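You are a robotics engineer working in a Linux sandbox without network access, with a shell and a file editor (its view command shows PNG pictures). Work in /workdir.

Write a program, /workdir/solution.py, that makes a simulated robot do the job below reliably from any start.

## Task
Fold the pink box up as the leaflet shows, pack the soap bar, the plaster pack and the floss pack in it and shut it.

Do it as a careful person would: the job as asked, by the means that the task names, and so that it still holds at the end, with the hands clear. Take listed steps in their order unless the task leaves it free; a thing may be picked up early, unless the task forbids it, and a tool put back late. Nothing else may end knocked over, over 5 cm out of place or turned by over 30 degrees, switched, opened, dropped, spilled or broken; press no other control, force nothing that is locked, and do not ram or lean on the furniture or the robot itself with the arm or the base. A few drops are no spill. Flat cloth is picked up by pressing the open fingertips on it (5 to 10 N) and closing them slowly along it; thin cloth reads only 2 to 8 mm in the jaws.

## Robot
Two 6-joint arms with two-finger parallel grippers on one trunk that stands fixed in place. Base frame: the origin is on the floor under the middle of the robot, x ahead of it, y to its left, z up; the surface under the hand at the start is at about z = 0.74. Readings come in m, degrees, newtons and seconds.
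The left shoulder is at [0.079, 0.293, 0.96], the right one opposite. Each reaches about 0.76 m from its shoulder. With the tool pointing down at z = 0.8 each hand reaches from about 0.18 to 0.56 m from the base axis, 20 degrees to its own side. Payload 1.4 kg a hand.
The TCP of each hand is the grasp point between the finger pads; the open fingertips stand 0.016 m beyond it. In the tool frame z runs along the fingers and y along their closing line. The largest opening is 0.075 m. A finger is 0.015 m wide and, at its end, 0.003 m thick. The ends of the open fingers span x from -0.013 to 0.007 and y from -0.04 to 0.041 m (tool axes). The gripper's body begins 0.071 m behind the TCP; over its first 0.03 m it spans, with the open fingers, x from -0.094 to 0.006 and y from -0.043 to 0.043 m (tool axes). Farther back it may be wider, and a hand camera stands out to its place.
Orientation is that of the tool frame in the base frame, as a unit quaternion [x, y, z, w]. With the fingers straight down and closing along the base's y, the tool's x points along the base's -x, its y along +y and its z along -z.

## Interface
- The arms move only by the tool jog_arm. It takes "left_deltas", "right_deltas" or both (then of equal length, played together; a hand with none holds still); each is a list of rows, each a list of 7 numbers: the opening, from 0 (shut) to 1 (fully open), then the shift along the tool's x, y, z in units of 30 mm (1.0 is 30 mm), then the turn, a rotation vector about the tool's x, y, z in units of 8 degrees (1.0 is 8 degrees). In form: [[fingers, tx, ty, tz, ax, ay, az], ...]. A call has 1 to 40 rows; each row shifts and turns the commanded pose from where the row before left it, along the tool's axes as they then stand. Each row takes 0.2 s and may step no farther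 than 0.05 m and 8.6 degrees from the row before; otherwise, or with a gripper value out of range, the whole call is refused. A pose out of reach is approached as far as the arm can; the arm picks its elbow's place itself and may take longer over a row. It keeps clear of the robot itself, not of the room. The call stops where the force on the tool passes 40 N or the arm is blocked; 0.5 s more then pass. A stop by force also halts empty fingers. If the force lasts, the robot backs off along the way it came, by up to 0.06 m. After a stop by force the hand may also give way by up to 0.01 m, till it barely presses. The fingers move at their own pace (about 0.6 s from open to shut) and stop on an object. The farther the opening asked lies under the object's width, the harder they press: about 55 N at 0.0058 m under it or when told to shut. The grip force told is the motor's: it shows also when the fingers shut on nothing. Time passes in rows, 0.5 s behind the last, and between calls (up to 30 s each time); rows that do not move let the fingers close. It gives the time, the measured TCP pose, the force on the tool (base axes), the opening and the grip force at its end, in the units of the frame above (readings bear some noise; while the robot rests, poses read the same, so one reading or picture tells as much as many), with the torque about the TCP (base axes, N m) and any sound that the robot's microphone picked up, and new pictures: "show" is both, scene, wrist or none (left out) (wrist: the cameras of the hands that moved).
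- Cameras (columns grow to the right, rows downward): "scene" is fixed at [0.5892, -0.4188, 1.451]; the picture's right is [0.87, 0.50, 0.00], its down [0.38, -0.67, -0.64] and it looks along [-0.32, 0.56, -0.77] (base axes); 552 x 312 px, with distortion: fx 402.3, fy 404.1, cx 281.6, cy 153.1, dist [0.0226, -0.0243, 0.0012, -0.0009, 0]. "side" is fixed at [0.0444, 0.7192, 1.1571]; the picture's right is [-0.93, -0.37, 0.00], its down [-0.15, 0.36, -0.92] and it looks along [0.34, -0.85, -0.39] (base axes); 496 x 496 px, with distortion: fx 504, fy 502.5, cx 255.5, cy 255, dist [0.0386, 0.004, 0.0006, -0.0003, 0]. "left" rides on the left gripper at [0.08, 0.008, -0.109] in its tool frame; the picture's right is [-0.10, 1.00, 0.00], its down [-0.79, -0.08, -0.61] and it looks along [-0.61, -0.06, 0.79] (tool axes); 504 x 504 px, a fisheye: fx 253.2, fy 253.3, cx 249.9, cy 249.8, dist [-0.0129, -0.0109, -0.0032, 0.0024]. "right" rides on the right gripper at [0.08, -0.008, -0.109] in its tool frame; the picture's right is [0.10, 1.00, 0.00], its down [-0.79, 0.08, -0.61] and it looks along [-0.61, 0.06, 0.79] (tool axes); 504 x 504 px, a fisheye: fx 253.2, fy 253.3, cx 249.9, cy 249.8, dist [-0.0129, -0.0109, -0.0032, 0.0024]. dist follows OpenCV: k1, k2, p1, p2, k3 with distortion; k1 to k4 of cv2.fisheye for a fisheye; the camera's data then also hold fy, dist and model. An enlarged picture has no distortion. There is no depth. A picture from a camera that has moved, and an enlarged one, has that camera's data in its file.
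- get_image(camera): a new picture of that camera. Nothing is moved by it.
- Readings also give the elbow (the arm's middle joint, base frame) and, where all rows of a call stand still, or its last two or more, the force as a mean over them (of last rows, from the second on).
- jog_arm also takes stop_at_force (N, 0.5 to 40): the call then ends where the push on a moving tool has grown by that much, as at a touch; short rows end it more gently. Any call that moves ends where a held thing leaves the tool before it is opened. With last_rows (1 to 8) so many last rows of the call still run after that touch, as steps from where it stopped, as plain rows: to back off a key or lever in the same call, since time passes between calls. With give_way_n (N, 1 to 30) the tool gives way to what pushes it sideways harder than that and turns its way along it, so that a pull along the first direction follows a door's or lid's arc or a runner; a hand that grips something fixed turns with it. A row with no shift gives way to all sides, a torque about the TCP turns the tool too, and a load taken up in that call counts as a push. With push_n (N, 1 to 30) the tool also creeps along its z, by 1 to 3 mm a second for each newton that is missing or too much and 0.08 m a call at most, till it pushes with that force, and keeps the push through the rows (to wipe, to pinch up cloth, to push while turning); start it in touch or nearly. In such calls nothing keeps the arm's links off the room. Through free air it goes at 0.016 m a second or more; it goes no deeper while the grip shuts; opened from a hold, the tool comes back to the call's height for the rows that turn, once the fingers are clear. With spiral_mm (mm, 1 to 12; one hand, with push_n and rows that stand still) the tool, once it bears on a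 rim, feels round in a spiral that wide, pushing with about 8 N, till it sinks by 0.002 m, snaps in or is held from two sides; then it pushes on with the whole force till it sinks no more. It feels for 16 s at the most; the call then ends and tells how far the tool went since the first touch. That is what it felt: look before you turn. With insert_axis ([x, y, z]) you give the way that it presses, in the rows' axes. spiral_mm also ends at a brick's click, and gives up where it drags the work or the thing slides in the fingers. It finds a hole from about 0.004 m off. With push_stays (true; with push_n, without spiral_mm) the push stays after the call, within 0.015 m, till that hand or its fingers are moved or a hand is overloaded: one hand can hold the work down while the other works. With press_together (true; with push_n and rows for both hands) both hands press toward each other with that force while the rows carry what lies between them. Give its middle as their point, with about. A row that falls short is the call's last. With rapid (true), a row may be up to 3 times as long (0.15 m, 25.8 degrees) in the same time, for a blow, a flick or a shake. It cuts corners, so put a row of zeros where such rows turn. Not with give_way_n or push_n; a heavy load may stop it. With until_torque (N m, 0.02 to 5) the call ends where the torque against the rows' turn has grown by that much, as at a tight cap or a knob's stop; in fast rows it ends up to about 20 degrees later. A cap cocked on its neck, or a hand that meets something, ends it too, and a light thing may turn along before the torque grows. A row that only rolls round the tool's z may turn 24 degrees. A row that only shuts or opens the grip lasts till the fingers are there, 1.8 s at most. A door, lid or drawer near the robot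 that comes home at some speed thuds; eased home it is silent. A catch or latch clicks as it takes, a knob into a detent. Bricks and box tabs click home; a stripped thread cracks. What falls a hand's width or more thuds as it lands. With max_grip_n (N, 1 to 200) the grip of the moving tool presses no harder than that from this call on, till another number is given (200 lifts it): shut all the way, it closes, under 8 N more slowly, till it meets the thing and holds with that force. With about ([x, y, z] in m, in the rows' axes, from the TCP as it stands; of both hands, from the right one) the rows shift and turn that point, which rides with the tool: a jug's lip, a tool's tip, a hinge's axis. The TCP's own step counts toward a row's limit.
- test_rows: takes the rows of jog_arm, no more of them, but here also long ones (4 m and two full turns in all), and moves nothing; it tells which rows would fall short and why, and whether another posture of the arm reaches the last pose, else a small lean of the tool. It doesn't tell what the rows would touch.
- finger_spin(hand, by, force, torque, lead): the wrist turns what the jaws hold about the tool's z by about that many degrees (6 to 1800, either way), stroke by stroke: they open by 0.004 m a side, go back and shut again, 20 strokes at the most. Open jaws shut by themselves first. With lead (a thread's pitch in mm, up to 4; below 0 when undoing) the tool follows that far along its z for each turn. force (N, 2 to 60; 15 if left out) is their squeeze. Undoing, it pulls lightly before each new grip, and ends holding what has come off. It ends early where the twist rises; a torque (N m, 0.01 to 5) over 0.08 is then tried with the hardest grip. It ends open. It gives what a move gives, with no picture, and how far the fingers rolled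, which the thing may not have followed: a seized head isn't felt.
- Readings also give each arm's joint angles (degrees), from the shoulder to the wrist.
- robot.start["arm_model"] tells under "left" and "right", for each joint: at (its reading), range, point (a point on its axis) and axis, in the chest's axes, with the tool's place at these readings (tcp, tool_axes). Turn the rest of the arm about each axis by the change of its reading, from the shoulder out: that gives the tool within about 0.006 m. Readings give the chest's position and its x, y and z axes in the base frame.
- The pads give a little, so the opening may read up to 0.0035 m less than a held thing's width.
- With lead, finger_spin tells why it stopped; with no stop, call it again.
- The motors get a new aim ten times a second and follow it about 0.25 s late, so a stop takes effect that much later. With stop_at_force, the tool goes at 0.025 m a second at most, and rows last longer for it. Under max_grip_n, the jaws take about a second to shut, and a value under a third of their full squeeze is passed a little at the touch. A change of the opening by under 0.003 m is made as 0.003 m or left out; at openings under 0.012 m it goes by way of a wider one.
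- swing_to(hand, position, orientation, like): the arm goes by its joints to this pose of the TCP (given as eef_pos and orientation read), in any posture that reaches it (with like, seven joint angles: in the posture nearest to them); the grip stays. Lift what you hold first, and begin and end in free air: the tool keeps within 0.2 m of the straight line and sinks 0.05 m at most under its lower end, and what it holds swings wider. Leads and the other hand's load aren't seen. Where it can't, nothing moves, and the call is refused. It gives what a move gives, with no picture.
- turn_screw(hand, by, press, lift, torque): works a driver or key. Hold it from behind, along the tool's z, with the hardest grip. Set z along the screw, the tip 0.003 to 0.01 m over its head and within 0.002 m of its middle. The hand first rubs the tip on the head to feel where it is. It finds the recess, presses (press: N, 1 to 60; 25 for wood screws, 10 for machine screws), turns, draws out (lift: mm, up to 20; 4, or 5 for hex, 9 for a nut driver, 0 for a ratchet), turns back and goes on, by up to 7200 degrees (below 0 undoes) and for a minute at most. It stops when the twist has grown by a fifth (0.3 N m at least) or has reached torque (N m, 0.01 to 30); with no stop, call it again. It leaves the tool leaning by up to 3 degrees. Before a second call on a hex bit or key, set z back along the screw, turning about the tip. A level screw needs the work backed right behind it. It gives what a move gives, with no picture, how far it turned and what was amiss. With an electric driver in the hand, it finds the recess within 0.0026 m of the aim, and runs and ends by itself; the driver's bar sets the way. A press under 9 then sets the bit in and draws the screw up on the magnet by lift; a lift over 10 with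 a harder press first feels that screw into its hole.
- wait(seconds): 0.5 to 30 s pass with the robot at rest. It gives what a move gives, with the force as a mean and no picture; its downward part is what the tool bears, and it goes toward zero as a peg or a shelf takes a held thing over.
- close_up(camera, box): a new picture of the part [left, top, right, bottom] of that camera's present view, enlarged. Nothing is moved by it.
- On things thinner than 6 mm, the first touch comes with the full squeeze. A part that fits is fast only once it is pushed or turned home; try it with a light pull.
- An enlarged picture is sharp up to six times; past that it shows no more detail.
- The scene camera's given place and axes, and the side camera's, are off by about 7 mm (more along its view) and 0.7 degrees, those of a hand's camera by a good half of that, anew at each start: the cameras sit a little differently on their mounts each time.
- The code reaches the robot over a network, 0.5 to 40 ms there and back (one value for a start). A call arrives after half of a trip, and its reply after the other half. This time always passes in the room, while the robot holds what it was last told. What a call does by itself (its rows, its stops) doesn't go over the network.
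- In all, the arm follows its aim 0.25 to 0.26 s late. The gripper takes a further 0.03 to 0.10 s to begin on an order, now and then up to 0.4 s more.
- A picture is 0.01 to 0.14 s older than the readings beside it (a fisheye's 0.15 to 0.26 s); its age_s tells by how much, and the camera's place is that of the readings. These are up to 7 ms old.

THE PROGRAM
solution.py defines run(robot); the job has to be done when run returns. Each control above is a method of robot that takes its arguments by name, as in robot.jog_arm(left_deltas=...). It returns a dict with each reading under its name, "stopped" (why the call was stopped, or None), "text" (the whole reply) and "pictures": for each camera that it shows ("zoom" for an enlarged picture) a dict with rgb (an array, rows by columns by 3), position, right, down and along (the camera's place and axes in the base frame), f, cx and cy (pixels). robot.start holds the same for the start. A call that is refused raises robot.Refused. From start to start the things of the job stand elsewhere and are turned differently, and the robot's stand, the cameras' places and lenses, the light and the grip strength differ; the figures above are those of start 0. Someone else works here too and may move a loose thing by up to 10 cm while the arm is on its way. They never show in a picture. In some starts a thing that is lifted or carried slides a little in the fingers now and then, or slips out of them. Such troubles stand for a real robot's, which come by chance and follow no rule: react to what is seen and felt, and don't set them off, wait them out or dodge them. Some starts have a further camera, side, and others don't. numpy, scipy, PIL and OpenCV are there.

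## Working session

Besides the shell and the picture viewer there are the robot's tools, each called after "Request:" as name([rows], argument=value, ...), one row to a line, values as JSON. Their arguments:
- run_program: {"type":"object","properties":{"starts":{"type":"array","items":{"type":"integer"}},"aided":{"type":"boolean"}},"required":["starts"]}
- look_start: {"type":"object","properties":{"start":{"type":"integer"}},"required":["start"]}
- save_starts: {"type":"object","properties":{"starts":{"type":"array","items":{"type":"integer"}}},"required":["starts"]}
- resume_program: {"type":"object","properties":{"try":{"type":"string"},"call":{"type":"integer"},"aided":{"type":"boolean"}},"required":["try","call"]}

Start 0 reads:
time: 0.0
left_eef_pos: [0.3558, 0.172, 0.952]
left_orientation: [0.0, 1.0, 0.002, 0.001]
left_force: [0.9, -0.3, -0.1]
left_wrist_torque: [-0.01, -0.01, -0.02]
left_width: 0.0749
left_grip_force: 0.0
left_joint angles: [20.7, 20.2, 0.0, 87.1, 72.6, 90.2, 20.7]
left_elbow: [0.1637, 0.2611, 1.2082]
right_eef_pos: [0.2914, -0.1597, 1.0252]
right_orientation: [-0.001, 1.0, -0.002, -0.006]
right_force: [0.6, 0.7, -0.4]
right_wrist_torque: [-0.02, 0.01, -0.01]
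right_width: 0.0749
right_grip_force: 0.0
right_joint angles: [26.9, 9.6, 0.0, 83.9, 87.2, 89.8, 26.8]
right_elbow: [0.1171, -0.271, 1.2201]
chest position: [0.0001, -0.0, 0.96]
chest axes: [[1.0, 0.0, 0.0], [0.0, 1.0, 0.0], [0.0, 0.0, 1.0]]
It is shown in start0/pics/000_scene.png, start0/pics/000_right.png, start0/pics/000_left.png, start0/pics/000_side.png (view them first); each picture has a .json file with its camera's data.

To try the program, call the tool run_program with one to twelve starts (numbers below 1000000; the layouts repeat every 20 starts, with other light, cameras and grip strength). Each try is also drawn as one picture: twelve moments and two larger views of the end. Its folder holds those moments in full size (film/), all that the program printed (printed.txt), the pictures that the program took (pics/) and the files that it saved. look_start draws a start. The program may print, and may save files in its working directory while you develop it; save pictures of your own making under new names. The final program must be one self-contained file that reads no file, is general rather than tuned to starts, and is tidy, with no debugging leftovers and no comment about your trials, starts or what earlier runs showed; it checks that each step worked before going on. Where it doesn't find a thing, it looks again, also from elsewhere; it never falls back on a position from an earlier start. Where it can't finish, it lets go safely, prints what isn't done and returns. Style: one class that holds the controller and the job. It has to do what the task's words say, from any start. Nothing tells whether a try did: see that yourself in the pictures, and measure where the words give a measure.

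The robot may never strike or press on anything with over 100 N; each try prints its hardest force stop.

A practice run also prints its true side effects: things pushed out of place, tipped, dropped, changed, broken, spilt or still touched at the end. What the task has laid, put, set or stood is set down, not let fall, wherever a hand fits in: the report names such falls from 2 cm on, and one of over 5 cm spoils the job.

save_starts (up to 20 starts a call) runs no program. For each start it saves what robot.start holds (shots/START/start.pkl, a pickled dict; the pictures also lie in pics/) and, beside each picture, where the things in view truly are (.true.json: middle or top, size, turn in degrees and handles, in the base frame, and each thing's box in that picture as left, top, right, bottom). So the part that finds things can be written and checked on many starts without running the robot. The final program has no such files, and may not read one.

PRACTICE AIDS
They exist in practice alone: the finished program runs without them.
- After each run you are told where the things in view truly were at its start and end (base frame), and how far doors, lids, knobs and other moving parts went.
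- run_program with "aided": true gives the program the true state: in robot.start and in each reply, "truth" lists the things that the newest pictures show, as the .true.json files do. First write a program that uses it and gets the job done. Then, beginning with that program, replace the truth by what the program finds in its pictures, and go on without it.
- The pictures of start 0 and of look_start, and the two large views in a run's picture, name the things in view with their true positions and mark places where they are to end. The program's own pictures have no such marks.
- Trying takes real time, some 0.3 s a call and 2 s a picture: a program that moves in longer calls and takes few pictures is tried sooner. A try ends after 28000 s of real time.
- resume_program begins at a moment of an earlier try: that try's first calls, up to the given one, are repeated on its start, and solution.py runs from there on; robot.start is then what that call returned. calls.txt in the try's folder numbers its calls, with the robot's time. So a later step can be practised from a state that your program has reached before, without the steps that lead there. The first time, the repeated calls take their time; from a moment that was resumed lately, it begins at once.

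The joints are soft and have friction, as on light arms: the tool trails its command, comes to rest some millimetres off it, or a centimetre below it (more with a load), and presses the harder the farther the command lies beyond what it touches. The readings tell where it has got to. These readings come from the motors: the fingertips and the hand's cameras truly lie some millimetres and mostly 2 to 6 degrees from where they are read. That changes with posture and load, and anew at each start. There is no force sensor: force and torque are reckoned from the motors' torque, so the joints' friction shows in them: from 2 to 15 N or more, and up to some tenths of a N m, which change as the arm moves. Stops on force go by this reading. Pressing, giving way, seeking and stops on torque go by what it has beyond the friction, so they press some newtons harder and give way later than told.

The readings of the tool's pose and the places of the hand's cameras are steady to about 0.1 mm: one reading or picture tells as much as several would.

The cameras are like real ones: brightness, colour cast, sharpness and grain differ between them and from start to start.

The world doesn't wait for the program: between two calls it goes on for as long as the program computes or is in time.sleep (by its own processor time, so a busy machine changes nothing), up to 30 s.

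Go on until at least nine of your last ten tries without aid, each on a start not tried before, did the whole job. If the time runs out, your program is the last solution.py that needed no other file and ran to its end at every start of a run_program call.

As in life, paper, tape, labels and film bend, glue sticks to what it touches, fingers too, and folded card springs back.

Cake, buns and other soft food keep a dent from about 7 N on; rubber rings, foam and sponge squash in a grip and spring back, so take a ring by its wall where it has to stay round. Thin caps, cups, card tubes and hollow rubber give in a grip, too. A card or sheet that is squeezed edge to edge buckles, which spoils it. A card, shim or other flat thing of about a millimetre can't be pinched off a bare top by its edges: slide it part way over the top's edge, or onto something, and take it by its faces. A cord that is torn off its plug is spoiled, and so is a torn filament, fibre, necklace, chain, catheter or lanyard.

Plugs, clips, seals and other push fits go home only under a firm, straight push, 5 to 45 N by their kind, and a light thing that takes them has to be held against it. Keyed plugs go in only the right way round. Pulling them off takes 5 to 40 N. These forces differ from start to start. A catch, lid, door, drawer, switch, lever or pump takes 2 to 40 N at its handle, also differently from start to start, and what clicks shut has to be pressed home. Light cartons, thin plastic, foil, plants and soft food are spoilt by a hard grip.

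```bash
cd /workdir && ls -laR . | head -60 && cat start0/pics/*.json; nproc; free -g; python3 -c "import cv2, numpy, scipy; print(cv2.__version__, numpy.__version__, scipy.__version__)"; pip list 2>/dev/null
```

```text
.:
total 16
drwxr-xr-x  4 agent agent 4096 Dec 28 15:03 .
drwxr-xr-x 22 root  root  4096 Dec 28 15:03 ..
drwxr-xr-x  2 agent agent 4096 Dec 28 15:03 pics
drwxr-xr-x  3 agent agent 4096 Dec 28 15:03 start0

./pics:
total 8
drwxr-xr-x 2 agent agent 4096 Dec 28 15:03 .
drwxr-xr-x 4 agent agent 4096 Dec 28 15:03 ..

./start0:
total 12
drwxr-xr-x 3 agent agent 4096 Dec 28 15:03 .
drwxr-xr-x 4 agent agent 4096 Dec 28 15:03 ..
drwxr-xr-x 2 agent agent 4096 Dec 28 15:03 pics

./start0/pics:
total 1464
drwxr-xr-x 2 agent agent   4096 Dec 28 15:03 .
drwxr-xr-x 3 agent agent   4096 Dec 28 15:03 ..
-rw-r--r-- 1 agent agent    276 Jan  1  1970 000_left.json
-rw-r--r-- 1 agent agent 379309 Jan  1  1970 000_left.png
-rw-r--r-- 1 agent agent    277 Jan  1  1970 000_right.json
-rw-r--r-- 1 agent agent 403123 Jan  1  1970 000_right.png
-rw-r--r-- 1 agent agent    275 Jan  1  1970 000_scene.json
-rw-r--r-- 1 agent agent 271340 Jan  1  1970 000_scene.png
-rw-r--r-- 1 agent agent    273 Jan  1  1970 000_side.json
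-rw-r--r-- 1 agent agent 410609 Jan  1  1970 000_side.png
{"position": [0.2754, 0.1797, 1.0605], "right": [0.0979, 0.9952, 0.0008], "down": [0.785, -0.0777, 0.6146], "along": [0.6118, -0.0595, -0.7888], "f": 253.2, "cx": 249.9, "cy": 249.8, "fy": 253.3, "dist": [-0.0129, -0.0109, -0.0032, 0.0024], "model": "fisheye", "age_s": 0.198}{"position": [0.2125, -0.1675, 1.1356], "right": [-0.0998, 0.995, -0.0043], "down": [0.7942, 0.0823, 0.6021], "along": [0.5994, 0.0566, -0.7984], "f": 253.2, "cx": 249.9, "cy": 249.8, "fy": 253.3, "dist": [-0.0129, -0.0109, -0.0032, 0.0024], "model": "fisheye", "age_s": 0.201}{"position": [0.5892, -0.4188, 1.451], "right": [0.8666, 0.4989, 0.0], "down": [0.383, -0.6653, -0.6409], "along": [-0.3197, 0.5554, -0.7676], "f": 402.3, "cx": 281.6, "cy": 153.1, "fy": 404.1, "dist": [0.0226, -0.0243, 0.0012, -0.0009, 0], "model": "radial", "age_s": 0.062}{"position": [0.0444, 0.7192, 1.1571], "right": [-0.9273, -0.3743, 0.0], "down": [-0.146, 0.3616, -0.9208], "along": [0.3447, -0.8539, -0.39], "f": 504.0, "cx": 255.5, "cy": 255.0, "fy": 502.5, "dist": [0.0386, 0.004, 0.0006, -0.0003, 0], "model": "radial", "age_s": 0.056}2
               total        used        free      shared  buff/cache   available
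Mem:               3           0           3           0           0           3
Swap:              0           0           0
4.12.0 2.3.5 1.16.1
```

View /workdir/start0/pics/000_scene.png

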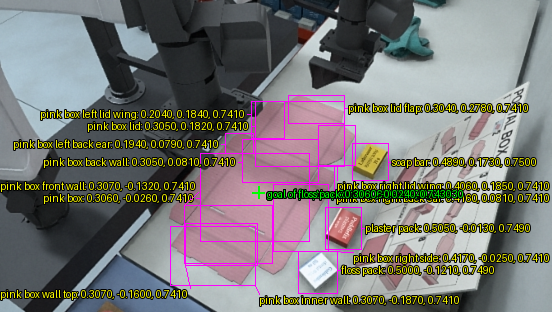

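View /workdir/start0/pics/000_right.png

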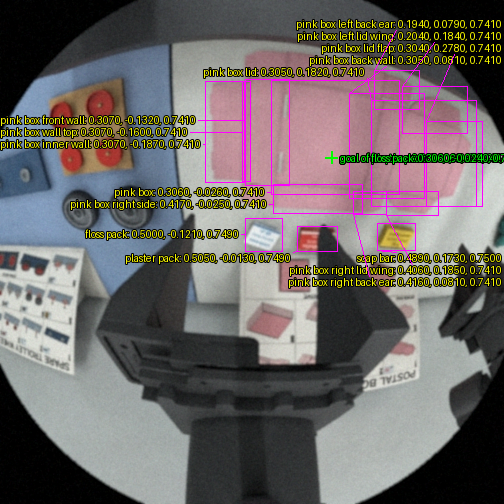

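View /workdir/start0/pics/000_left.png

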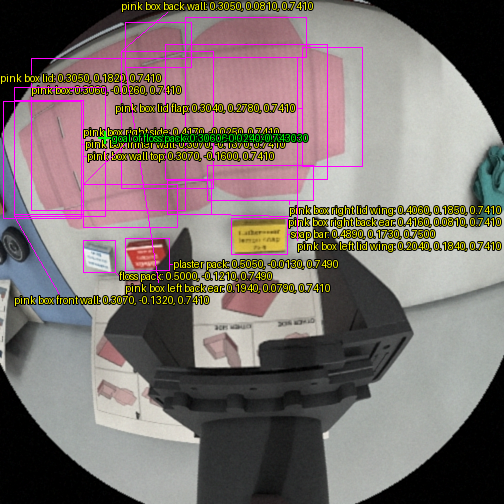

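View /workdir/start0/pics/000_side.png

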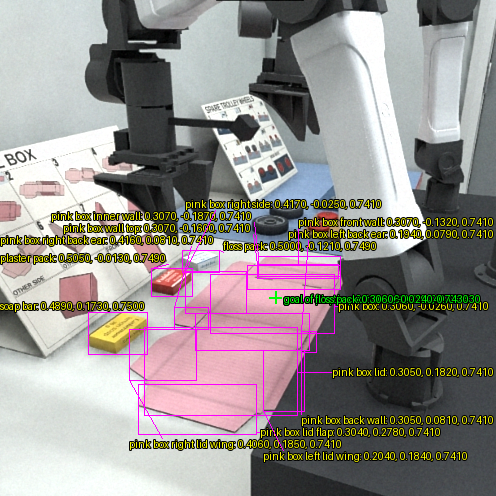

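Request:
save_starts(starts=[0,1,2,3,4,5,6,7,8,9,10,11,12,13,14,15,16,17,18,19])

```text
shots/0: start.pkl, pics/000_scene.true.json, pics/000_right.true.json, pics/000_left.true.json, pics/000_side.true.json
shots/1: start.pkl, pics/000_scene.true.json, pics/000_right.true.json, pics/000_left.true.json, pics/000_side.true.json
shots/2: start.pkl, pics/000_scene.true.json, pics/000_right.true.json, pics/000_left.true.json, pics/000_side.true.json
shots/3: start.pkl, pics/000_scene.true.json, pics/000_right.true.json, pics/000_left.true.json, pics/000_side.true.json
shots/4: start.pkl, pics/000_scene.true.json, pics/000_right.true.json, pics/000_left.true.json, pics/000_side.true.json
shots/5: start.pkl, pics/000_scene.true.json, pics/000_right.true.json, pics/000_left.true.json, pics/000_side.true.json
shots/6: start.pkl, pics/000_scene.true.json, pics/000_right.true.json, pics/000_left.true.json, pics/000_side.true.json
shots/7: start.pkl, pics/000_scene.true.json, pics/000_right.true.json, pics/000_left.true.json, pics/000_side.true.json
shots/8: start.pkl, pics/000_scene.true.json, pics/000_right.true.json, pics/000_left.true.json, pics/000_side.true.json
shots/9: start.pkl, pics/000_scene.true.json, pics/000_right.true.json, pics/000_left.true.json, pics/000_side.true.json
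shots/10: start.pkl, pics/000_scene.true.json, pics/000_right.true.json, pics/000_left.true.json, pics/000_side.true.json
shots/11: start.pkl, pics/000_scene.true.json, pics/000_right.true.json, pics/000_left.true.json, pics/000_side.true.json
shots/12: start.pkl, pics/000_scene.true.json, pics/000_right.true.json, pics/000_left.true.json, pics/000_side.true.json
shots/13: start.pkl, pics/000_scene.true.json, pics/000_right.true.json, pics/000_left.true.json, pics/000_side.true.json
shots/14: start.pkl, pics/000_scene.true.json, pics/000_right.true.json, pics/000_left.true.json, pics/000_side.true.json
shots/15: start.pkl, pics/000_scene.true.json, pics/000_right.true.json, pics/000_left.true.json, pics/000_side.true.json
shots/16: start.pkl, pics/000_scene.true.json, pics/000_right.true.json, pics/000_left.true.json, pics/000_side.true.json
shots/17: start.pkl, pics/000_scene.true.json, pics/000_right.true.json, pics/000_left.true.json, pics/000_side.true.json
shots/18: start.pkl, pics/000_scene.true.json, pics/000_right.true.json, pics/000_left.true.json, pics/000_side.true.json
shots/19: start.pkl, pics/000_scene.true.json, pics/000_right.true.json, pics/000_left.true.json, pics/000_side.true.json
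```

```bash
cd /workdir && ls -R shots | head -40; cat shots/0/pics/*scene.true.json
```

```text
shots:
0
1
10
11
12
13
14
15
16
17
18
19
2
3
4
5
6
7
8
9

shots/0:
pics
start.pkl

shots/0/pics:
000_left.json
000_left.png
000_left.true.json
000_right.json
000_right.png
000_right.true.json
000_scene.json
000_scene.png
000_scene.true.json
000_side.json
000_side.png
000_side.true.json

{"time_s": 0.0, "things": [{"name": "pink box", "centre": [0.306, -0.026, 0.741], "size": [0.173, 0.163, 0.003], "yaw": 0.0, "tilt": 0, "foot_top_z": [0.74, 0.743], "box": [200, 153, 309, 241]}, {"name": "soap bar", "centre": [0.489, 0.173, 0.75], "size": [0.078, 0.05, 0.02], "yaw": 87.0, "tilt": 0, "foot_top_z": [0.74, 0.76], "box": [352, 143, 388, 180]}, {"name": "pink box inside", "top": [0.306, -0.024, 0.743], "size": [0.146, 0.126], "yaw": 0.0}, {"name": "plaster pack", "centre": [0.505, -0.013, 0.749], "size": [0.07, 0.046, 0.019], "yaw": -90.0, "tilt": 0, "foot_top_z": [0.74, 0.759], "box": [325, 207, 361, 249]}, {"name": "floss pack", "centre": [0.5, -0.121, 0.749], "size": [0.056, 0.048, 0.018], "yaw": -112.0, "tilt": 0, "foot_top_z": [0.74, 0.758], "box": [298, 251, 337, 293]}, {"name": "pink box right lid wing", "centre": [0.406, 0.185, 0.741], "handles": [[0.42, 0.197, 0.741]], "moves": "turns", "axis": [0.01, -1.0, 0.0], "pivot": [0.387, 0.182, 0.741], "now": 0.0, "shut_open": [90.0, 0.0], "box": [318, 125, 355, 165]}, {"name": "pink box lid", "centre": [0.305, 0.182, 0.741], "moves": "turns", "axis": [1.0, 0.01, 0.0], "pivot": [0.305, 0.105, 0.741], "now": 0.0, "shut_open": [90.0, 0.0], "box": [255, 101, 344, 166]}, {"name": "pink box back wall", "centre": [0.305, 0.081, 0.741], "moves": "turns", "axis": [1.0, 0.01, 0.0], "pivot": [0.305, 0.056, 0.741], "now": -0.0, "shut_open":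 [90.0, 0.0], "box": [242, 139, 318, 182]}, {"name": "pink box right back ear", "centre": [0.416, 0.081, 0.741], "handles": [[0.412, 0.102, 0.741]], "moves": "turns", "axis": [1.0, 0.01, 0.0], "pivot": [0.417, 0.053, 0.741], "now": 0.0, "shut_open": [90.0, 0.0], "box": [309, 166, 334, 192]}, {"name": "pink box lid flap", "centre": [0.304, 0.278, 0.741], "handles": [[0.304, 0.291, 0.741]], "moves": "turns", "axis": [1.0, 0.01, 0.0], "pivot": [0.304, 0.258, 0.741], "now": 0.0, "shut_open": [90.0, 0.0], "box": [288, 95, 344, 123]}, {"name": "pink box left lid wing", "centre": [0.204, 0.184, 0.741], "handles": [[0.19, 0.195, 0.741]], "moves": "turns", "axis": [-0.01, 1.0, 0.0], "pivot": [0.223, 0.181, 0.741], "now": 0.0, "shut_open": [90.0, 0.0], "box": [251, 101, 284, 138]}, {"name": "pink box left back ear", "centre": [0.194, 0.079, 0.741], "handles": [[0.204, 0.1, 0.741]], "moves": "turns", "axis": [1.0, 0.01, 0.0], "pivot": [0.194, 0.052, 0.741], "now": 0.0, "shut_open": [90.0, 0.0], "box": [225, 133, 253, 153]}, {"name": "pink box wall top", "centre": [0.307, -0.16, 0.741], "moves": "turns", "axis": [-1.0, -0.01, 0.0], "pivot": [0.307, -0.156, 0.741], "now": -0.0, "shut_open": [90.0, 0.0], "box": [185, 223, 257, 265]}, {"name": "pink box front wall", "centre": [0.307, -0.132, 0.741], "moves": "turns", "axis": [-1.0, -0.01, 0.0], "pivot": [0.306, -0.107, 0.741], "now": -0.0, "shut_open": [90.0, 0.0], "box": [184, 205, 272, 263]}, {"name": "pink box inner wall", "centre": [0.307, -0.187, 0.741], "handles": [[0.307, -0.203, 0.741]], "moves": "turns", "axis": [-1.0, -0.01, 0.0], "pivot": [0.307, -0.163, 0.741], "now": 0.0, "shut_open": [90.0, 0.0], "box": [170, 226, 255, 285]}, {"name": "pink box right side", "centre": [0.417, -0.025, 0.741], "moves": "turns", "axis": [0.01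, -1.0, 0.0], "pivot": [0.392, -0.025, 0.741], "now": 0.0, "shut_open": [90.0, 0.0], "box": [273, 184, 328, 251]}]}
```

```bash
cd /workdir && cat > showtrue.py <<'E'
import json,glob,pickle,sys
import numpy as np
def truth(s):
    d={}
    for f in sorted(glob.glob(f'shots/{s}/pics/*.true.json')):
        for t in json.load(open(f))['things']:
            t.pop('box',None); d[t['name']]=t
    return d
if __name__=='__main__':
    allk={}
    for s in range(20):
        d=truth(s)
        st=pickle.load(open(f'shots/{s}/start.pkl','rb'))
        print(s, list(st['pictures']), st['chest position'])
        for k in d:
            allk.setdefault(k,s)
            if 'size' in d[k]: print('   ',k,d[k].get('centre',d[k].get('top')),d[k]['size'],d[k]['yaw'])
    print(allk)
    st=pickle.load(open(f'shots/0/start.pkl','rb'))
    for k,v in st.items():
        if k!='pictures': print(k,v)
    print({k:(v if k!='rgb' else v.shape) for k,v in st['pictures']['left'].items()})
E
python3 showtrue.py
```

```text
0 ['scene', 'right', 'left', 'side'] [0.0001, -0.0, 0.96]
    pink box [0.306, -0.026, 0.741] [0.173, 0.163, 0.003] 0.0
    soap bar [0.489, 0.173, 0.75] [0.078, 0.05, 0.02] 87.0
    pink box inside [0.306, -0.024, 0.743] [0.146, 0.126] 0.0
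    plaster pack [0.505, -0.013, 0.749] [0.07, 0.046, 0.019] -90.0
    floss pack [0.5, -0.121, 0.749] [0.056, 0.048, 0.018] -112.0
1 ['scene', 'right', 'left', 'side'] [-0.0001, -0.0001, 0.9598]
    pink box [0.3, 0.032, 0.741] [0.173, 0.163, 0.003] 161.0
    soap bar [0.501, 0.209, 0.75] [0.078, 0.05, 0.02] -96.0
    pink box inside [0.299, 0.03, 0.743] [0.146, 0.126] 161.0
    plaster pack [0.493, -0.046, 0.749] [0.07, 0.046, 0.019] -54.0
    floss pack [0.444, -0.157, 0.749] [0.056, 0.048, 0.018] -81.0
2 ['scene', 'right', 'left', 'side'] [0.0001, 0.0, 0.96]
    pink box [0.304, -0.175, 0.741] [0.173, 0.163, 0.003] 6.0
    soap bar [0.504, 0.048, 0.75] [0.078, 0.05, 0.02] -94.0
    pink box inside [0.304, -0.174, 0.743] [0.146, 0.126] 6.0
    plaster pack [0.5, -0.296, 0.749] [0.07, 0.046, 0.019] 111.0
    floss pack [0.489, -0.121, 0.749] [0.056, 0.048, 0.018] -79.0
3 ['scene', 'right', 'left', 'side'] [0.0002, 0.0001, 0.96]
    pink box [0.285, 0.048, 0.741] [0.173, 0.163, 0.003] -9.0
    soap bar [0.502, 0.144, 0.75] [0.078, 0.05, 0.02] -87.0
    pink box inside [0.286, 0.05, 0.743] [0.146, 0.126] -9.0
    plaster pack [0.475, -0.045, 0.749] [0.07, 0.046, 0.019] -83.0
    floss pack [0.43, -0.157, 0.749] [0.056, 0.048, 0.018] -116.0
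4 ['scene', 'right', 'left', 'side'] [-0.0, 0.0, 0.96]
    pink box [0.481, -0.008, 0.741] [0.173, 0.163, 0.003] 10.0
    soap bar [0.652, 0.114, 0.75] [0.078, 0.05, 0.02] -86.0
    pink box inside [0.48, -0.007, 0.743] [0.146, 0.126] 10.0
    plaster pack [0.661, 0.0, 0.749] [0.07, 0.046, 0.019] -90.0
    floss pack [0.661, -0.11, 0.749] [0.056, 0.048, 0.018] -88.0
5 ['scene', 'right', 'left', 'side'] [-0.0001, -0.0001, 0.9601]
    pink box [0.329, -0.015, 0.741] [0.173, 0.163, 0.003] 7.0
    soap bar [0.549, 0.208, 0.75] [0.078, 0.05, 0.02] 98.0
    pink box inside [0.329, -0.014, 0.743] [0.146, 0.126] 7.0
    plaster pack [0.529, 0.059, 0.749] [0.07, 0.046, 0.019] -75.0
    floss pack [0.548, -0.097, 0.749] [0.056, 0.048, 0.018] -102.0
6 ['scene', 'right', 'left', 'side'] [-0.0001, -0.0, 0.96]
    pink box [0.288, 0.081, 0.741] [0.173, 0.163, 0.003] 23.0
    soap bar [0.502, 0.191, 0.75] [0.078, 0.05, 0.02] -96.0
    pink box inside [0.287, 0.083, 0.743] [0.146, 0.126] 23.0
    plaster pack [0.505, 0.039, 0.749] [0.07, 0.046, 0.019] -98.0
    floss pack [0.453, -0.12, 0.749] [0.056, 0.048, 0.018] -66.0
7 ['scene', 'right', 'left', 'side'] [0.0, 0.0001, 0.96]
    pink box [0.272, 0.03, 0.741] [0.173, 0.163, 0.003] 17.0
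    soap bar [0.498, 0.164, 0.75] [0.078, 0.05, 0.02] -96.0
    pink box inside [0.272, 0.031, 0.743] [0.146, 0.126] 17.0
    plaster pack [0.497, 0.064, 0.749] [0.07, 0.046, 0.019] -101.0
    floss pack [0.455, -0.178, 0.749] [0.056, 0.048, 0.018] -124.0
8 ['scene', 'right', 'left', 'side'] [0.0001, -0.0, 0.9599]
    pink box [0.388, 0.067, 0.741] [0.173, 0.163, 0.003] -7.0
    soap bar [0.6, 0.198, 0.75] [0.078, 0.05, 0.02] -83.0
    pink box inside [0.388, 0.069, 0.743] [0.146, 0.126] -7.0
    plaster pack [0.589, 0.036, 0.749] [0.07, 0.046, 0.019] -93.0
    floss pack [0.52, -0.118, 0.749] [0.056, 0.048, 0.018] 55.0
9 ['scene', 'right', 'left', 'side'] [-0.0002, -0.0001, 0.96]
    pink box [0.413, -0.05, 0.741] [0.173, 0.163, 0.003] 0.0
    soap bar [0.602, 0.194, 0.75] [0.078, 0.05, 0.02] -98.0
    pink box inside [0.413, -0.048, 0.743] [0.146, 0.126] 0.0
    plaster pack [0.596, 0.064, 0.749] [0.07, 0.046, 0.019] -96.0
    floss pack [0.607, -0.034, 0.749] [0.056, 0.048, 0.018] -93.0
10 ['scene', 'right', 'left', 'side'] [-0.0001, 0.0, 0.96]
    pink box [0.356, -0.039, 0.741] [0.173, 0.163, 0.003] 28.0
    soap bar [0.549, 0.044, 0.75] [0.078, 0.05, 0.02] -102.0
    pink box inside [0.356, -0.038, 0.743] [0.146, 0.126] 28.0
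    plaster pack [0.561, -0.1, 0.749] [0.07, 0.046, 0.019] -90.0
    floss pack [0.492, -0.272, 0.749] [0.056, 0.048, 0.018] 1.0
11 ['scene', 'right', 'left', 'side'] [0.0001, -0.0001, 0.9601]
    pink box [0.471, 0.019, 0.741] [0.173, 0.163, 0.003] 14.0
    soap bar [0.65, 0.125, 0.75] [0.078, 0.05, 0.02] -75.0
    pink box inside [0.471, 0.021, 0.743] [0.146, 0.126] 14.0
    plaster pack [0.661, -0.05, 0.749] [0.07, 0.046, 0.019] -90.0
    floss pack [0.617, -0.254, 0.749] [0.056, 0.048, 0.018] 51.0
12 ['scene', 'right', 'left', 'side'] [0.0, -0.0001, 0.9599]
    pink box [0.296, -0.041, 0.741] [0.173, 0.163, 0.003] -4.0
    soap bar [0.505, 0.155, 0.75] [0.078, 0.05, 0.02] -89.0
    pink box inside [0.296, -0.039, 0.743] [0.146, 0.126] -4.0
    plaster pack [0.479, 0.058, 0.749] [0.07, 0.046, 0.019] -95.0
    floss pack [0.494, -0.128, 0.749] [0.056, 0.048, 0.018] -88.0
13 ['scene', 'right', 'left', 'side'] [0.0001, -0.0, 0.96]
    pink box [0.444, -0.187, 0.741] [0.173, 0.163, 0.003] 15.0
    soap bar [0.65, 0.018, 0.75] [0.078, 0.05, 0.02] -101.0
    pink box inside [0.444, -0.185, 0.743] [0.146, 0.126] 15.0
    plaster pack [0.644, 0.134, 0.749] [0.07, 0.046, 0.019] 22.0
    floss pack [0.633, -0.109, 0.749] [0.056, 0.048, 0.018] -99.0
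14 ['scene', 'right', 'left', 'side'] [0.0, 0.0, 0.9601]
    pink box [0.302, -0.099, 0.741] [0.173, 0.163, 0.003] -3.0
    soap bar [0.496, 0.018, 0.75] [0.078, 0.05, 0.02] -110.0
    pink box inside [0.302, -0.097, 0.743] [0.146, 0.126] -3.0
    plaster pack [0.5, -0.128, 0.749] [0.07, 0.046, 0.019] -101.0
    floss pack [0.496, -0.24, 0.749] [0.056, 0.048, 0.018] -105.0
15 ['scene', 'right', 'left', 'side'] [-0.0, 0.0001, 0.96]
    pink box [0.427, -0.083, 0.741] [0.173, 0.163, 0.003] 4.0
    soap bar [0.649, 0.071, 0.75] [0.078, 0.05, 0.02] -92.0
    pink box inside [0.427, -0.081, 0.743] [0.146, 0.126] 4.0
    plaster pack [0.625, -0.111, 0.749] [0.07, 0.046, 0.019] -117.0
    floss pack [0.577, -0.261, 0.749] [0.056, 0.048, 0.018] -77.0
16 ['scene', 'right', 'left', 'side'] [0.0001, -0.0001, 0.96]
    pink box [0.351, 0.019, 0.741] [0.173, 0.163, 0.003] 18.0
    soap bar [0.552, 0.071, 0.75] [0.078, 0.05, 0.02] -108.0
    pink box inside [0.351, 0.021, 0.743] [0.146, 0.126] 18.0
    plaster pack [0.556, -0.09, 0.749] [0.07, 0.046, 0.019] -88.0
    floss pack [0.468, -0.211, 0.749] [0.056, 0.048, 0.018] -110.0
17 ['scene', 'right', 'left', 'side'] [0.0, -0.0, 0.9598]
    pink box [0.322, -0.004, 0.741] [0.173, 0.163, 0.003] 10.0
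    soap bar [0.502, 0.074, 0.75] [0.078, 0.05, 0.02] -99.0
    pink box inside [0.322, -0.002, 0.743] [0.146, 0.126] 10.0
    plaster pack [0.51, -0.026, 0.749] [0.07, 0.046, 0.019] -94.0
    floss pack [0.47, -0.231, 0.749] [0.056, 0.048, 0.018] -68.0
18 ['scene', 'right', 'left', 'side'] [0.0001, -0.0001, 0.9603]
    pink box [0.352, 0.038, 0.741] [0.173, 0.163, 0.003] 6.0
    soap bar [0.553, 0.132, 0.75] [0.078, 0.05, 0.02] -90.0
    pink box inside [0.352, 0.039, 0.743] [0.146, 0.126] 6.0
    plaster pack [0.556, 0.004, 0.749] [0.07, 0.046, 0.019] -99.0
    floss pack [0.537, -0.106, 0.749] [0.056, 0.048, 0.018] -109.0
19 ['scene', 'right', 'left', 'side'] [0.0001, 0.0, 0.9599]
    pink box [0.319, 0.059, 0.741] [0.173, 0.163, 0.003] 11.0
    soap bar [0.499, 0.205, 0.75] [0.078, 0.05, 0.02] 111.0
    pink box inside [0.319, 0.061, 0.743] [0.146, 0.126] 11.0
    plaster pack [0.512, 0.072, 0.749] [0.07, 0.046, 0.019] -91.0
    floss pack [0.508, -0.044, 0.749] [0.056, 0.048, 0.018] -74.0
{'pink box': 0, 'soap bar': 0, 'pink box inside': 0, 'plaster pack': 0, 'floss pack': 0, 'pink box right lid wing': 0, 'pink box lid': 0, 'pink box back wall': 0, 'pink box right back ear': 0, 'pink box lid flap': 0, 'pink box left lid wing': 0, 'pink box left back ear': 0, 'pink box wall top': 0, 'pink box front wall': 0, 'pink box inner wall': 0, 'pink box right side': 0, 'pink box right front ear': 1, 'pink box left front ear': 1, 'pink box left side': 4, 'teal t-shirt': 13}
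stopped None
text time: 0.0
left_eef_pos: [0.3558, 0.172, 0.952]
left_orientation: [0.0, 1.0, 0.002, 0.001]
left_force: [0.9, -0.3, -0.1]
left_wrist_torque: [-0.01, -0.01, -0.02]
left_width: 0.0749
left_grip_force: 0.0
left_joint angles: [20.7, 20.2, 0.0, 87.1, 72.6, 90.2, 20.7]
left_elbow: [0.1637, 0.2611, 1.2082]
right_eef_pos: [0.2914, -0.1597, 1.0252]
right_orientation: [-0.001, 1.0, -0.002, -0.006]
right_force: [0.6, 0.7, -0.4]
right_wrist_torque: [-0.02, 0.01, -0.01]
right_width: 0.0749
right_grip_force: 0.0
right_joint angles: [26.9, 9.6, 0.0, 83.9, 87.2, 89.8, 26.8]
right_elbow: [0.1171, -0.271, 1.2201]
chest position: [0.0001, -0.0, 0.96]
chest axes: [[1.0, 0.0, 0.0], [0.0, 1.0, 0.0], [0.0, 0.0, 1.0]]
time 0.0
left_eef_pos [0.3558, 0.172, 0.952]
left_orientation [0.0, 1.0, 0.002, 0.001]
left_force [0.9, -0.3, -0.1]
left_wrist_torque [-0.01, -0.01, -0.02]
left_width 0.0749
left_grip_force 0.0
left_joint angles [20.7, 20.2, 0.0, 87.1, 72.6, 90.2, 20.7]
left_elbow [0.1637, 0.2611, 1.2082]
right_eef_pos [0.2914, -0.1597, 1.0252]
right_orientation [-0.001, 1.0, -0.002, -0.006]
right_force [0.6, 0.7, -0.4]
right_wrist_torque [-0.02, 0.01, -0.01]
right_width 0.0749
right_grip_force 0.0
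right_joint angles [26.9, 9.6, 0.0, 83.9, 87.2, 89.8, 26.8]
right_elbow [0.1171, -0.271, 1.2201]
chest position [0.0001, -0.0, 0.96]
chest axes [[1.0, 0.0, 0.0], [0.0, 1.0, 0.0], [0.0, 0.0, 1.0]]
arm_model {'left': {'at': [20.71, 20.16, 0.0, 87.13, 72.63, 90.2, 20.67], 'range': [[-148.0, 173.0], [-88.0, 118.0], [0.0, 0.0], [2.0, 175.0], [-88.0, 88.0], [2.0, 178.0], [-118.0, 118.0]], 'point': [[0.06, 0.3, -0.0409], [0.0787, 0.2929, 0.0], [0.0787, 0.2929, 0.0], [0.1638, 0.2607, 0.2478], [0.3993, 0.1717, 0.2323], [0.4363, 0.1577, 0.1583], [0.3995, 0.1718, 0.123]], 'axis': [[0.0, 0.0, -1.0], [0.3536, 0.9354, 0.0], [0.0, 0.0, 0.0], [0.3536, 0.9354, 0.0], [0.3536, 0.9354, 0.0], [0.9354, -0.3536, 0.0014], [-0.0025, -0.0028, 1.0]], 'slides': [False, False, False, False, False, False, False], 'tcp': [0.3558, 0.1722, -0.0081], 'tool_axes': [[-1.0, 0.0007, -0.0025], [0.0007, 1.0, 0.0028], [0.0025, 0.0028, -1.0]]}, 'right': {'at': [26.95, 9.62, 0.0, 83.92, 87.2, 89.83, 26.84], 'range': [[-148.0, 173.0], [-88.0, 118.0], [0.0, 0.0], [2.0, 175.0], [-88.0, 88.0], [2.0, 178.0], [-118.0, 118.0]], 'point': [[0.06, -0.3, -0.0409], [0.0778, -0.2909, 0.0], [0.0778, -0.2909, 0.0], [0.1171, -0.2709, 0.2603], [0.3384, -0.1584, 0.3051], [0.3728, -0.141, 0.2305], [0.3371, -0.159, 0.1958]], 'axis': [[0.0, 0.0, 1.0], [-0.4532, 0.8914, 0.0], [0.0, 0.0, 0.0], [-0.4532, 0.8914, 0.0], [-0.4532, 0.8914, 0.0], [-0.8913, -0.4532, 0.0129], [-0.0128, -0.0032, -0.9999]], 'slides': [False, False, False, False, False, False, False], 'tcp': [0.2915, -0.1595, 0.0653], 'tool_axes': [[-0.9999, -0.0019, 0.0128], [-0.002, 1.0, -0.0032], [-0.0128, -0.0032, -0.9999]]}}
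{'position': array([0.2754, 0.1797, 1.0605]), 'right': array([9.790e-02, 9.952e-01, 8.000e-04]), 'down': array([ 0.785 , -0.0777,  0.6146]), 'along': array([ 0.6118, -0.0595, -0.7888]), 'f': 253.2, 'cx': 249.9, 'cy': 249.8, 'fy': 253.3, 'dist': array([-0.0129, -0.0109, -0.0032,  0.0024]), 'model': 'fisheye', 'age_s': 0.198, 'rgb': (504, 504, 3)}
```

```bash
cd /workdir && python3 -c "
import cv2,numpy as np
ims=[cv2.resize(cv2.imread(f'shots/{s}/pics/000_scene.png'),(552,312)) for s in range(12)]
cv2.imwrite('pics/scenes.png',np.vstack([np.hstack(ims[i*3:i*3+3]) for i in range(4)]))
print([cv2.imread(f'shots/{s}/pics/000_scene.png').shape for s in range(20)])
"
```

```text
[(312, 552, 3), (312, 552, 3), (312, 552, 3), (312, 552, 3), (312, 552, 3), (312, 552, 3), (312, 552, 3), (312, 552, 3), (312, 552, 3), (312, 552, 3), (312, 552, 3), (312, 552, 3), (312, 552, 3), (312, 552, 3), (312, 552, 3), (312, 552, 3), (312, 552, 3), (312, 552, 3), (312, 552, 3), (312, 552, 3)]
```

View /workdir/pics/scenes.png

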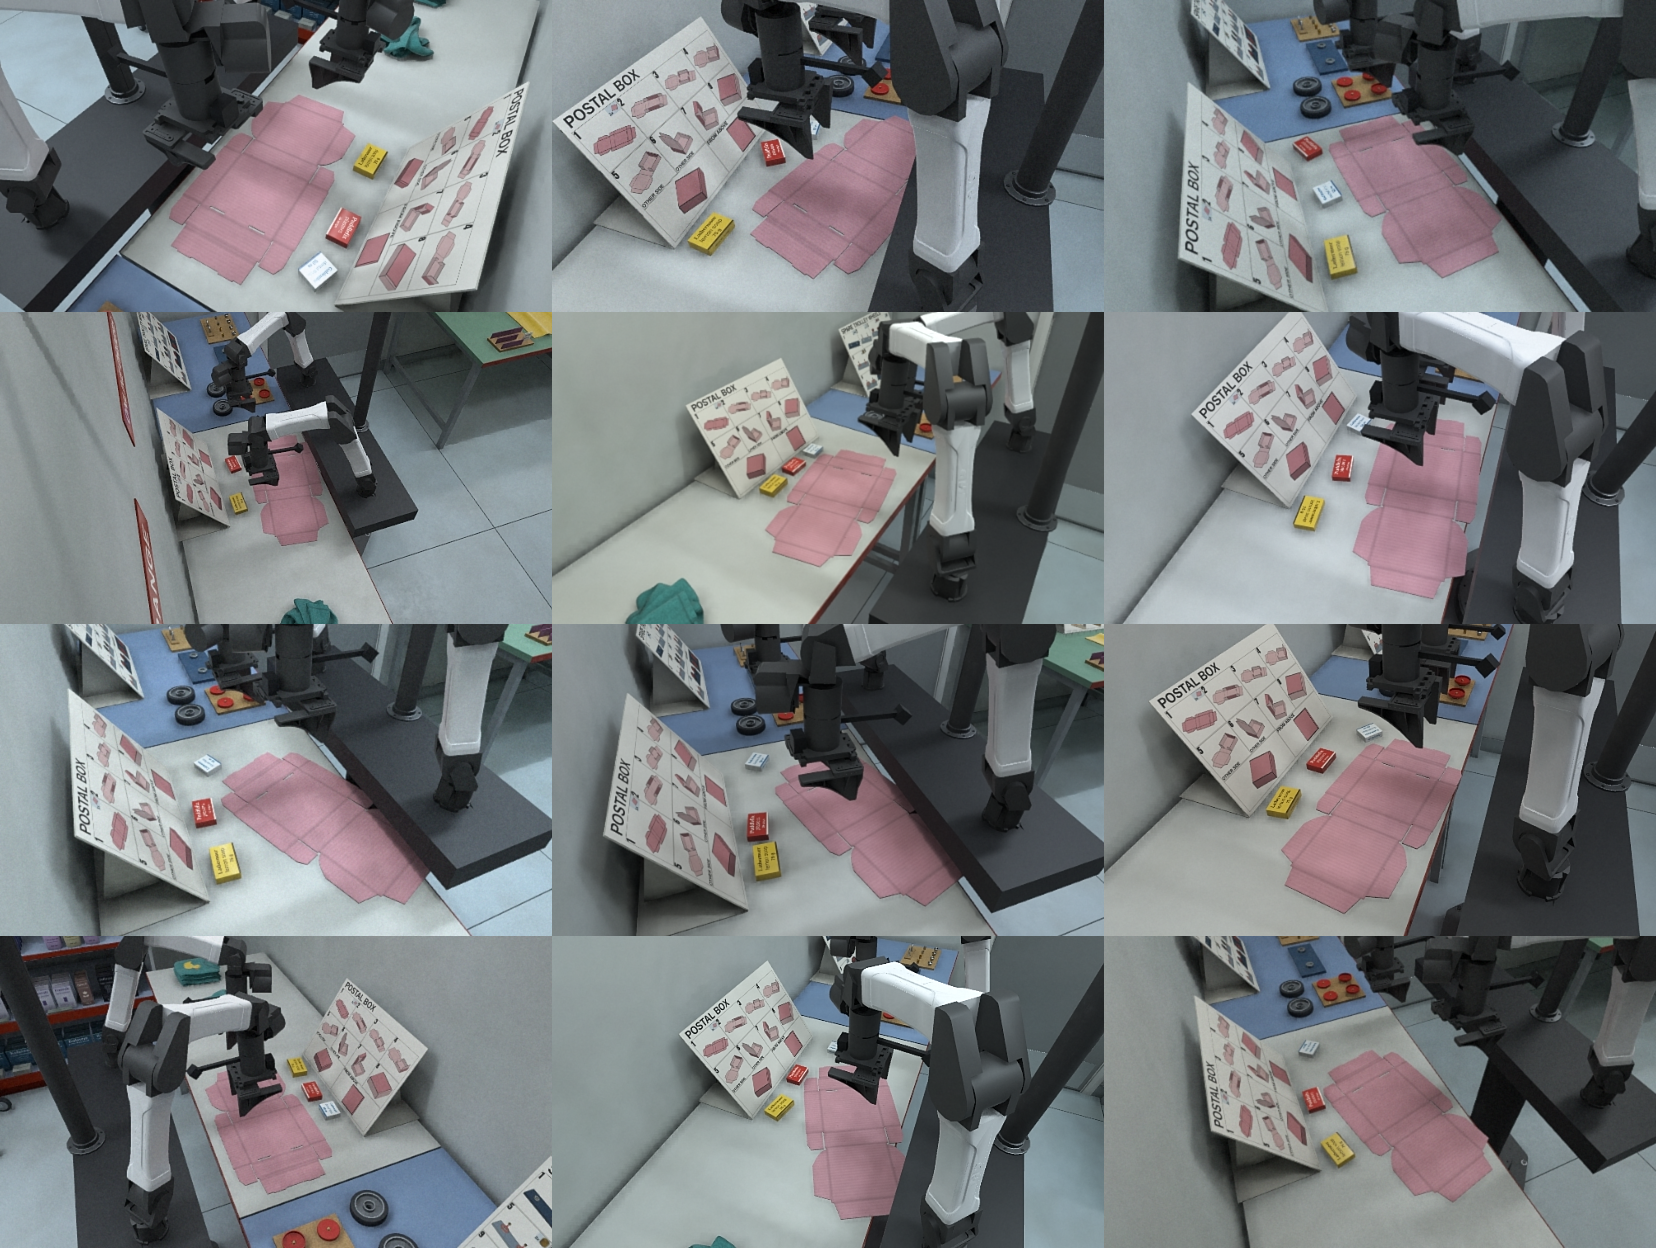

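```bash
cd /workdir && cat > solution.py <<'E'
import cv2
def run(robot):
    def cu(cam,box,name):
        r=robot.close_up(camera=cam,box=box)
        p=r['pictures']['zoom']
        print(name,p['rgb'].shape,{k:v for k,v in p.items() if k!='rgb'})
    cu('scene',[0,10,210,250],'all')
    cu('scene',[10,70,120,170],'a')
    cu('scene',[90,20,200,120],'b')
    cu('scene',[40,110,150,210],'c')
    cu('scene',[110,70,210,170],'d')
    cu('scene',[190,170,330,290],'e')
    cu('scene',[190,110,370,290],'f')
    print(robot.start['truth'])
    print([x for x in dir(robot) if not x.startswith('_')])
E
```

```text
(no output)
```

Request:
run_program(starts=[1], aided=true)

```text
start 1: the program ran to its end; ended at 0 s after 7 calls; force stops 0; side effects: none; picture: runs/002_start1/film.png
truly, at the start (base frame, m): pink box middle [0.3, 0.032, 0.741], turned 161.0 degrees; soap bar middle [0.501, 0.209, 0.75], turned -96.0 degrees; pink box inside top [0.299, 0.03, 0.743], turned 161.0 degrees; plaster pack middle [0.493, -0.046, 0.749], turned -54.0 degrees; floss pack middle [0.444, -0.157, 0.749], turned -81.0 degrees; pink box front wall middle [0.334, 0.132, 0.741], turned to -0.0 degrees (shut 90.0, open 0.0); pink box wall top middle [0.343, 0.159, 0.741], turned to -0.0 degrees (shut 90.0, open 0.0); pink box inner wall middle [0.352, 0.185, 0.741], turned to 0.0 degrees (shut 90.0, open 0.0); pink box left back ear middle [0.371, -0.104, 0.741], turned to 0.0 degrees (shut 90.0, open 0.0); pink box right front ear middle [0.229, 0.169, 0.741], turned to -0.0 degrees (shut 90.0, open 0.0); pink box left lid wing middle [0.328, -0.2, 0.741], turned to 0.0 degrees (shut 90.0, open 0.0); pink box back wall middle [0.266, -0.069, 0.741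], turned to -0.0 degrees (shut 90.0, open 0.0); pink box lid middle [0.233, -0.164, 0.741], turned to 0.0 degrees (shut 90.0, open 0.0); pink box right side middle [0.194, 0.068, 0.741], turned to 0.0 degrees (shut 90.0, open 0.0); pink box left front ear middle [0.439, 0.098, 0.741], turned to -0.0 degrees (shut 90.0, open 0.0); pink box lid flap middle [0.202, -0.256, 0.741], turned to 0.0 degrees (shut 90.0, open 0.0)
truly, at the end (base frame, m): pink box middle [0.3, 0.032, 0.741], turned 161.0 degrees; soap bar middle [0.501, 0.209, 0.75], turned -96.0 degrees; pink box inside top [0.299, 0.03, 0.743], turned 161.0 degrees; plaster pack middle [0.493, -0.046, 0.749], turned -54.0 degrees; floss pack middle [0.444, -0.157, 0.749], turned -81.0 degrees; pink box front wall middle [0.334, 0.132, 0.741], turned to -0.0 degrees (shut 90.0, open 0.0); pink box wall top middle [0.343, 0.159, 0.741], turned to -0.0 degrees (shut 90.0, open 0.0); pink box inner wall middle [0.352, 0.185, 0.741], turned to 0.0 degrees (shut 90.0, open 0.0); pink box left back ear middle [0.371, -0.104, 0.741], turned to 0.0 degrees (shut 90.0, open 0.0); pink box right front ear middle [0.229, 0.169, 0.741], turned to -0.0 degrees (shut 90.0, open 0.0); pink box left lid wing middle [0.328, -0.2, 0.741], turned to 0.0 degrees (shut 90.0, open 0.0); pink box back wall middle [0.266, -0.069, 0.741], turned to -0.0 degrees (shut 90.0, open 0.0); pink box lid middle [0.233, -0.164, 0.741], turned to 0.0 degrees (shut 90.0, open 0.0); pink box right side middle [0.194, 0.068, 0.741], turned to 0.0 degrees (shut 90.0, open 0.0); pink box left front ear middle [0.439, 0.098, 0.741], turned to -0.0 degrees (shut 90.0, open 0.0); pink box lid flap middle [0.202, -0.256, 0.741], turned to 0.0 degrees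 (shut 90.0, open 0.0)
truly, parts that move: pink box front wall turns from 90 (shut) to 0 (open) degrees: -0 at the start, -0 to -0 on the way, -0 at the end; pink box wall top turns from 90 (shut) to 0 (open) degrees: -0 at the start, -0 to -0 on the way, -0 at the end; pink box inner wall turns from 90 (shut) to 0 (open) degrees: 0 at the start, 0 to 0 on the way, 0 at the end; pink box left back ear turns from 90 (shut) to 0 (open) degrees: 0 at the start, 0 to 0 on the way, 0 at the end; pink box right front ear turns from 90 (shut) to 0 (open) degrees: -0 at the start, -0 to -0 on the way, -0 at the end; pink box left lid wing turns from 90 (shut) to 0 (open) degrees: 0 at the start, 0 to 0 on the way, 0 at the end; pink box back wall turns from 90 (shut) to 0 (open) degrees: -0 at the start, -0 to -0 on the way, -0 at the end; pink box lid turns from 90 (shut) to 0 (open) degrees: 0 at the start, 0 to 0 on the way, 0 at the end
3, -0.046, 0.749], 'size': [0.07, 0.046, 0.019], 'yaw': -54.0, 'tilt': 0, 'foot_top_z': [0.74, 0.759]}, {'name': 'floss pack', 'centre': [0.444, -0.157, 0.749], 'size': [0.056, 0.048, 0.018], 'yaw': -81.0, 'tilt': 0, 'foot_top_z': [0.74, 0.758]}, {'name': 'pink box front wall', 'centre': [0.334, 0.132, 0.741], 'moves': 'turns', 'axis': [0.95, -0.32, 0.0], 'pivot': [0.326, 0.109, 0.741], 'now': -0.0, 'shut_open': [90.0, 0.0]}, {'name': 'pink box wall top', 'centre': [0.343, 0.159, 0.741], 'moves': 'turns', 'axis': [0.95, -0.32, 0.0], 'pivot': [0.342, 0.155, 0.741], 'now': -0.0, 'shut_open': [90.0, 0.0]}, {'name': 'pink box inner wall', 'centre': [0.352, 0.185, 0.741], 'handles': [[0.357, 0.2, 0.741]], 'moves': 'turns', 'axis': [0.95, -0.32, 0.0], 'pivot': [0.344, 0.162, 0.741], 'now': 0.0, 'shut_open': [90.0, 0.0]}, {'name': 'pink box left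 back ear', 'centre': [0.371, -0.104, 0.741], 'handles': [[0.355, -0.121, 0.741]], 'moves': 'turns', 'axis': [-0.95, 0.32, 0.0], 'pivot': [0.38, -0.078, 0.741], 'now': 0.0, 'shut_open': [90.0, 0.0]}, {'name': 'pink box right front ear', 'centre': [0.229, 0.169, 0.741], 'handles': [[0.241, 0.189, 0.741]], 'moves': 'turns', 'axis': [0.95, -0.32, 0.0], 'pivot': [0.219, 0.142, 0.741], 'now': -0.0, 'shut_open': [90.0, 0.0]}, {'name': 'pink box left lid wing', 'centre': [0.328, -0.2, 0.741], 'handles': [[0.337, -0.215, 0.741]], 'moves': 'turns', 'axis': [-0.32, -0.95, 0.0], 'pivot': [0.311, -0.191, 0.741], 'now': 0.0, 'shut_open': [90.0, 0.0]}, {'name': 'pink box back wall', 'centre': [0.266, -0.069, 0.741], 'moves': 'turns', 'axis': [-0.95, 0.32, 0.0], 'pivot': [0.273, -0.046, 0.741], 'now': -0.0, 'shut_open': [90.0, 0.0]}, {'name': 'pink box lid', 'centre': [0.233, -0.164, 0.741], 'moves': 'turns', 'axis': [-0.95, 0.32, 0.0], 'pivot': [0.258, -0.092, 0.741], 'now': 0.0, 'shut_open': [90.0, 0.0]}, {'name': 'pink box right side', 'centre': [0.194, 0.068, 0.741], 'moves': 'turns', 'axis': [0.32, 0.95, 0.0], 'pivot': [0.218, 0.06, 0.741], 'now': 0.0, 'shut_open': [90.0, 0.0]}, {'name': 'pink box left front ear', 'centre': [0.439, 0.098, 0.741], 'handles': [[0.437, 0.122, 0.741]], 'moves': 'turns', 'axis': [0.95, -0.32, 0.0], 'pivot': [0.431, 0.07, 0.741], 'now': -0.0, 'shut_open': [90.0, 0.0]}, {'name': 'pink box lid flap', 'centre': [0.202, -0.256, 0.741], 'handles': [[0.198, -0.268, 0.741]], 'moves': 'turns', 'axis': [-0.95, 0.32, 0.0], 'pivot': [0.208, -0.237, 0.741], 'now': 0.0, 'shut_open': [90.0, 0.0]}]
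['Refused', 'start']
```

```bash
cd /workdir; ls -R runs/002_start1 | head -50; cut -c1-400 runs/002_start1/printed.txt | head -8; cat runs/002_start1/calls.txt
```

```text
runs/002_start1:
calls.txt
film
film.png
pics
printed.txt
solution.py

runs/002_start1/film:
00_0s.png
01_0s.png
02_0s.png
03_0s.png
04_0s.png
05_0s.png
06_0s.png
07_0s.png
08_0s.png
09_0s.png
10_0s.png
11_0s.png

runs/002_start1/pics:
000_left.json
000_left.png
000_right.json
000_right.png
000_scene.json
000_scene.png
000_side.json
000_side.png
001_zoom.json
001_zoom.png
002_zoom.json
002_zoom.png
003_zoom.json
003_zoom.png
004_zoom.json
004_zoom.png
005_zoom.json
005_zoom.png
006_zoom.json
006_zoom.png
007_zoom.json
007_zoom.png
all (315, 552, 3) {'position': array([0.1087, 0.6242, 1.4065]), 'right': array([-0.9439, -0.3303,  0.    ]), 'down': array([-0.2164,  0.6184, -0.7555]), 'along': array([ 0.2496, -0.7131, -0.6551]), 'f': 559.8, 'cx': 371.9, 'cy': 187.5, 'age_s': 0.039}
a (315, 552, 3) {'position': array([0.1087, 0.6242, 1.4065]), 'right': array([-0.9439, -0.3303,  0.    ]), 'down': array([-0.2164,  0.6184, -0.7555]), 'along': array([ 0.2496, -0.7131, -0.6551]), 'f': 1344.8, 'cx': 893.3, 'cy': 261.5, 'age_s': 0.039}
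b (315, 552, 3) {'position': array([0.1087, 0.6242, 1.4065]), 'right': array([-0.9439, -0.3303,  0.    ]), 'down': array([-0.2164,  0.6184, -0.7555]), 'along': array([ 0.2496, -0.7131, -0.6551]), 'f': 1343.7, 'cx': 706.7, 'cy': 418.7, 'age_s': 0.049}
c (315, 552, 3) {'position': array([0.1087, 0.6242, 1.4065]), 'right': array([-0.9439, -0.3303,  0.    ]), 'down': array([-0.2164,  0.6184, -0.7555]), 'along': array([ 0.2496, -0.7131, -0.6551]), 'f': 1344.8, 'cx': 864.2, 'cy': 135.7, 'age_s': 0.035}
d (315, 552, 3) {'position': array([0.1087, 0.6242, 1.4065]), 'right': array([-0.9439, -0.3303,  0.    ]), 'down': array([-0.2164,  0.6184, -0.7555]), 'along': array([ 0.2496, -0.7131, -0.6551]), 'f': 1341.5, 'cx': 658.9, 'cy': 261.3, 'age_s': 0.045}
e (315, 552, 3) {'position': array([0.1087, 0.6242, 1.4065]), 'right': array([-0.9439, -0.3303,  0.    ]), 'down': array([-0.2164,  0.6184, -0.7555]), 'along': array([ 0.2496, -0.7131, -0.6551]), 'f': 1121.6, 'cx': 332.9, 'cy': -44.5, 'age_s': 0.022}
f (315, 552, 3) {'position': array([0.1087, 0.6242, 1.4065]), 'right': array([-0.9439, -0.3303,  0.    ]), 'down': array([-0.2164,  0.6184, -0.7555]), 'along': array([ 0.2496, -0.7131, -0.6551]), 'f': 746.3, 'cx': 278.6, 'cy': 75.4, 'age_s': 0.042}
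[{'name': 'pink box', 'centre': [0.3, 0.032, 0.741], 'size': [0.173, 0.163, 0.003], 'yaw': 161.0, 'tilt': 0, 'foot_top_z': [0.74, 0.743]}, {'name': 'soap bar', 'centre': [0.501, 0.209, 0.75], 'size': [0.078, 0.05, 0.02], 'yaw': -96.0, 'tilt': 0, 'foot_top_z': [0.74, 0.76]}, {'name': 'pink box inside', 'top': [0.299, 0.03, 0.743], 'size': [0.146, 0.126], 'yaw': 161.0}, {'name': 'plaster pack', 'cen
1 0.1 s close_up
2 0.1 s close_up
3 0.1 s close_up
4 0.1 s close_up
5 0.1 s close_up
6 0.1 s close_up
7 0.1 s close_up
```

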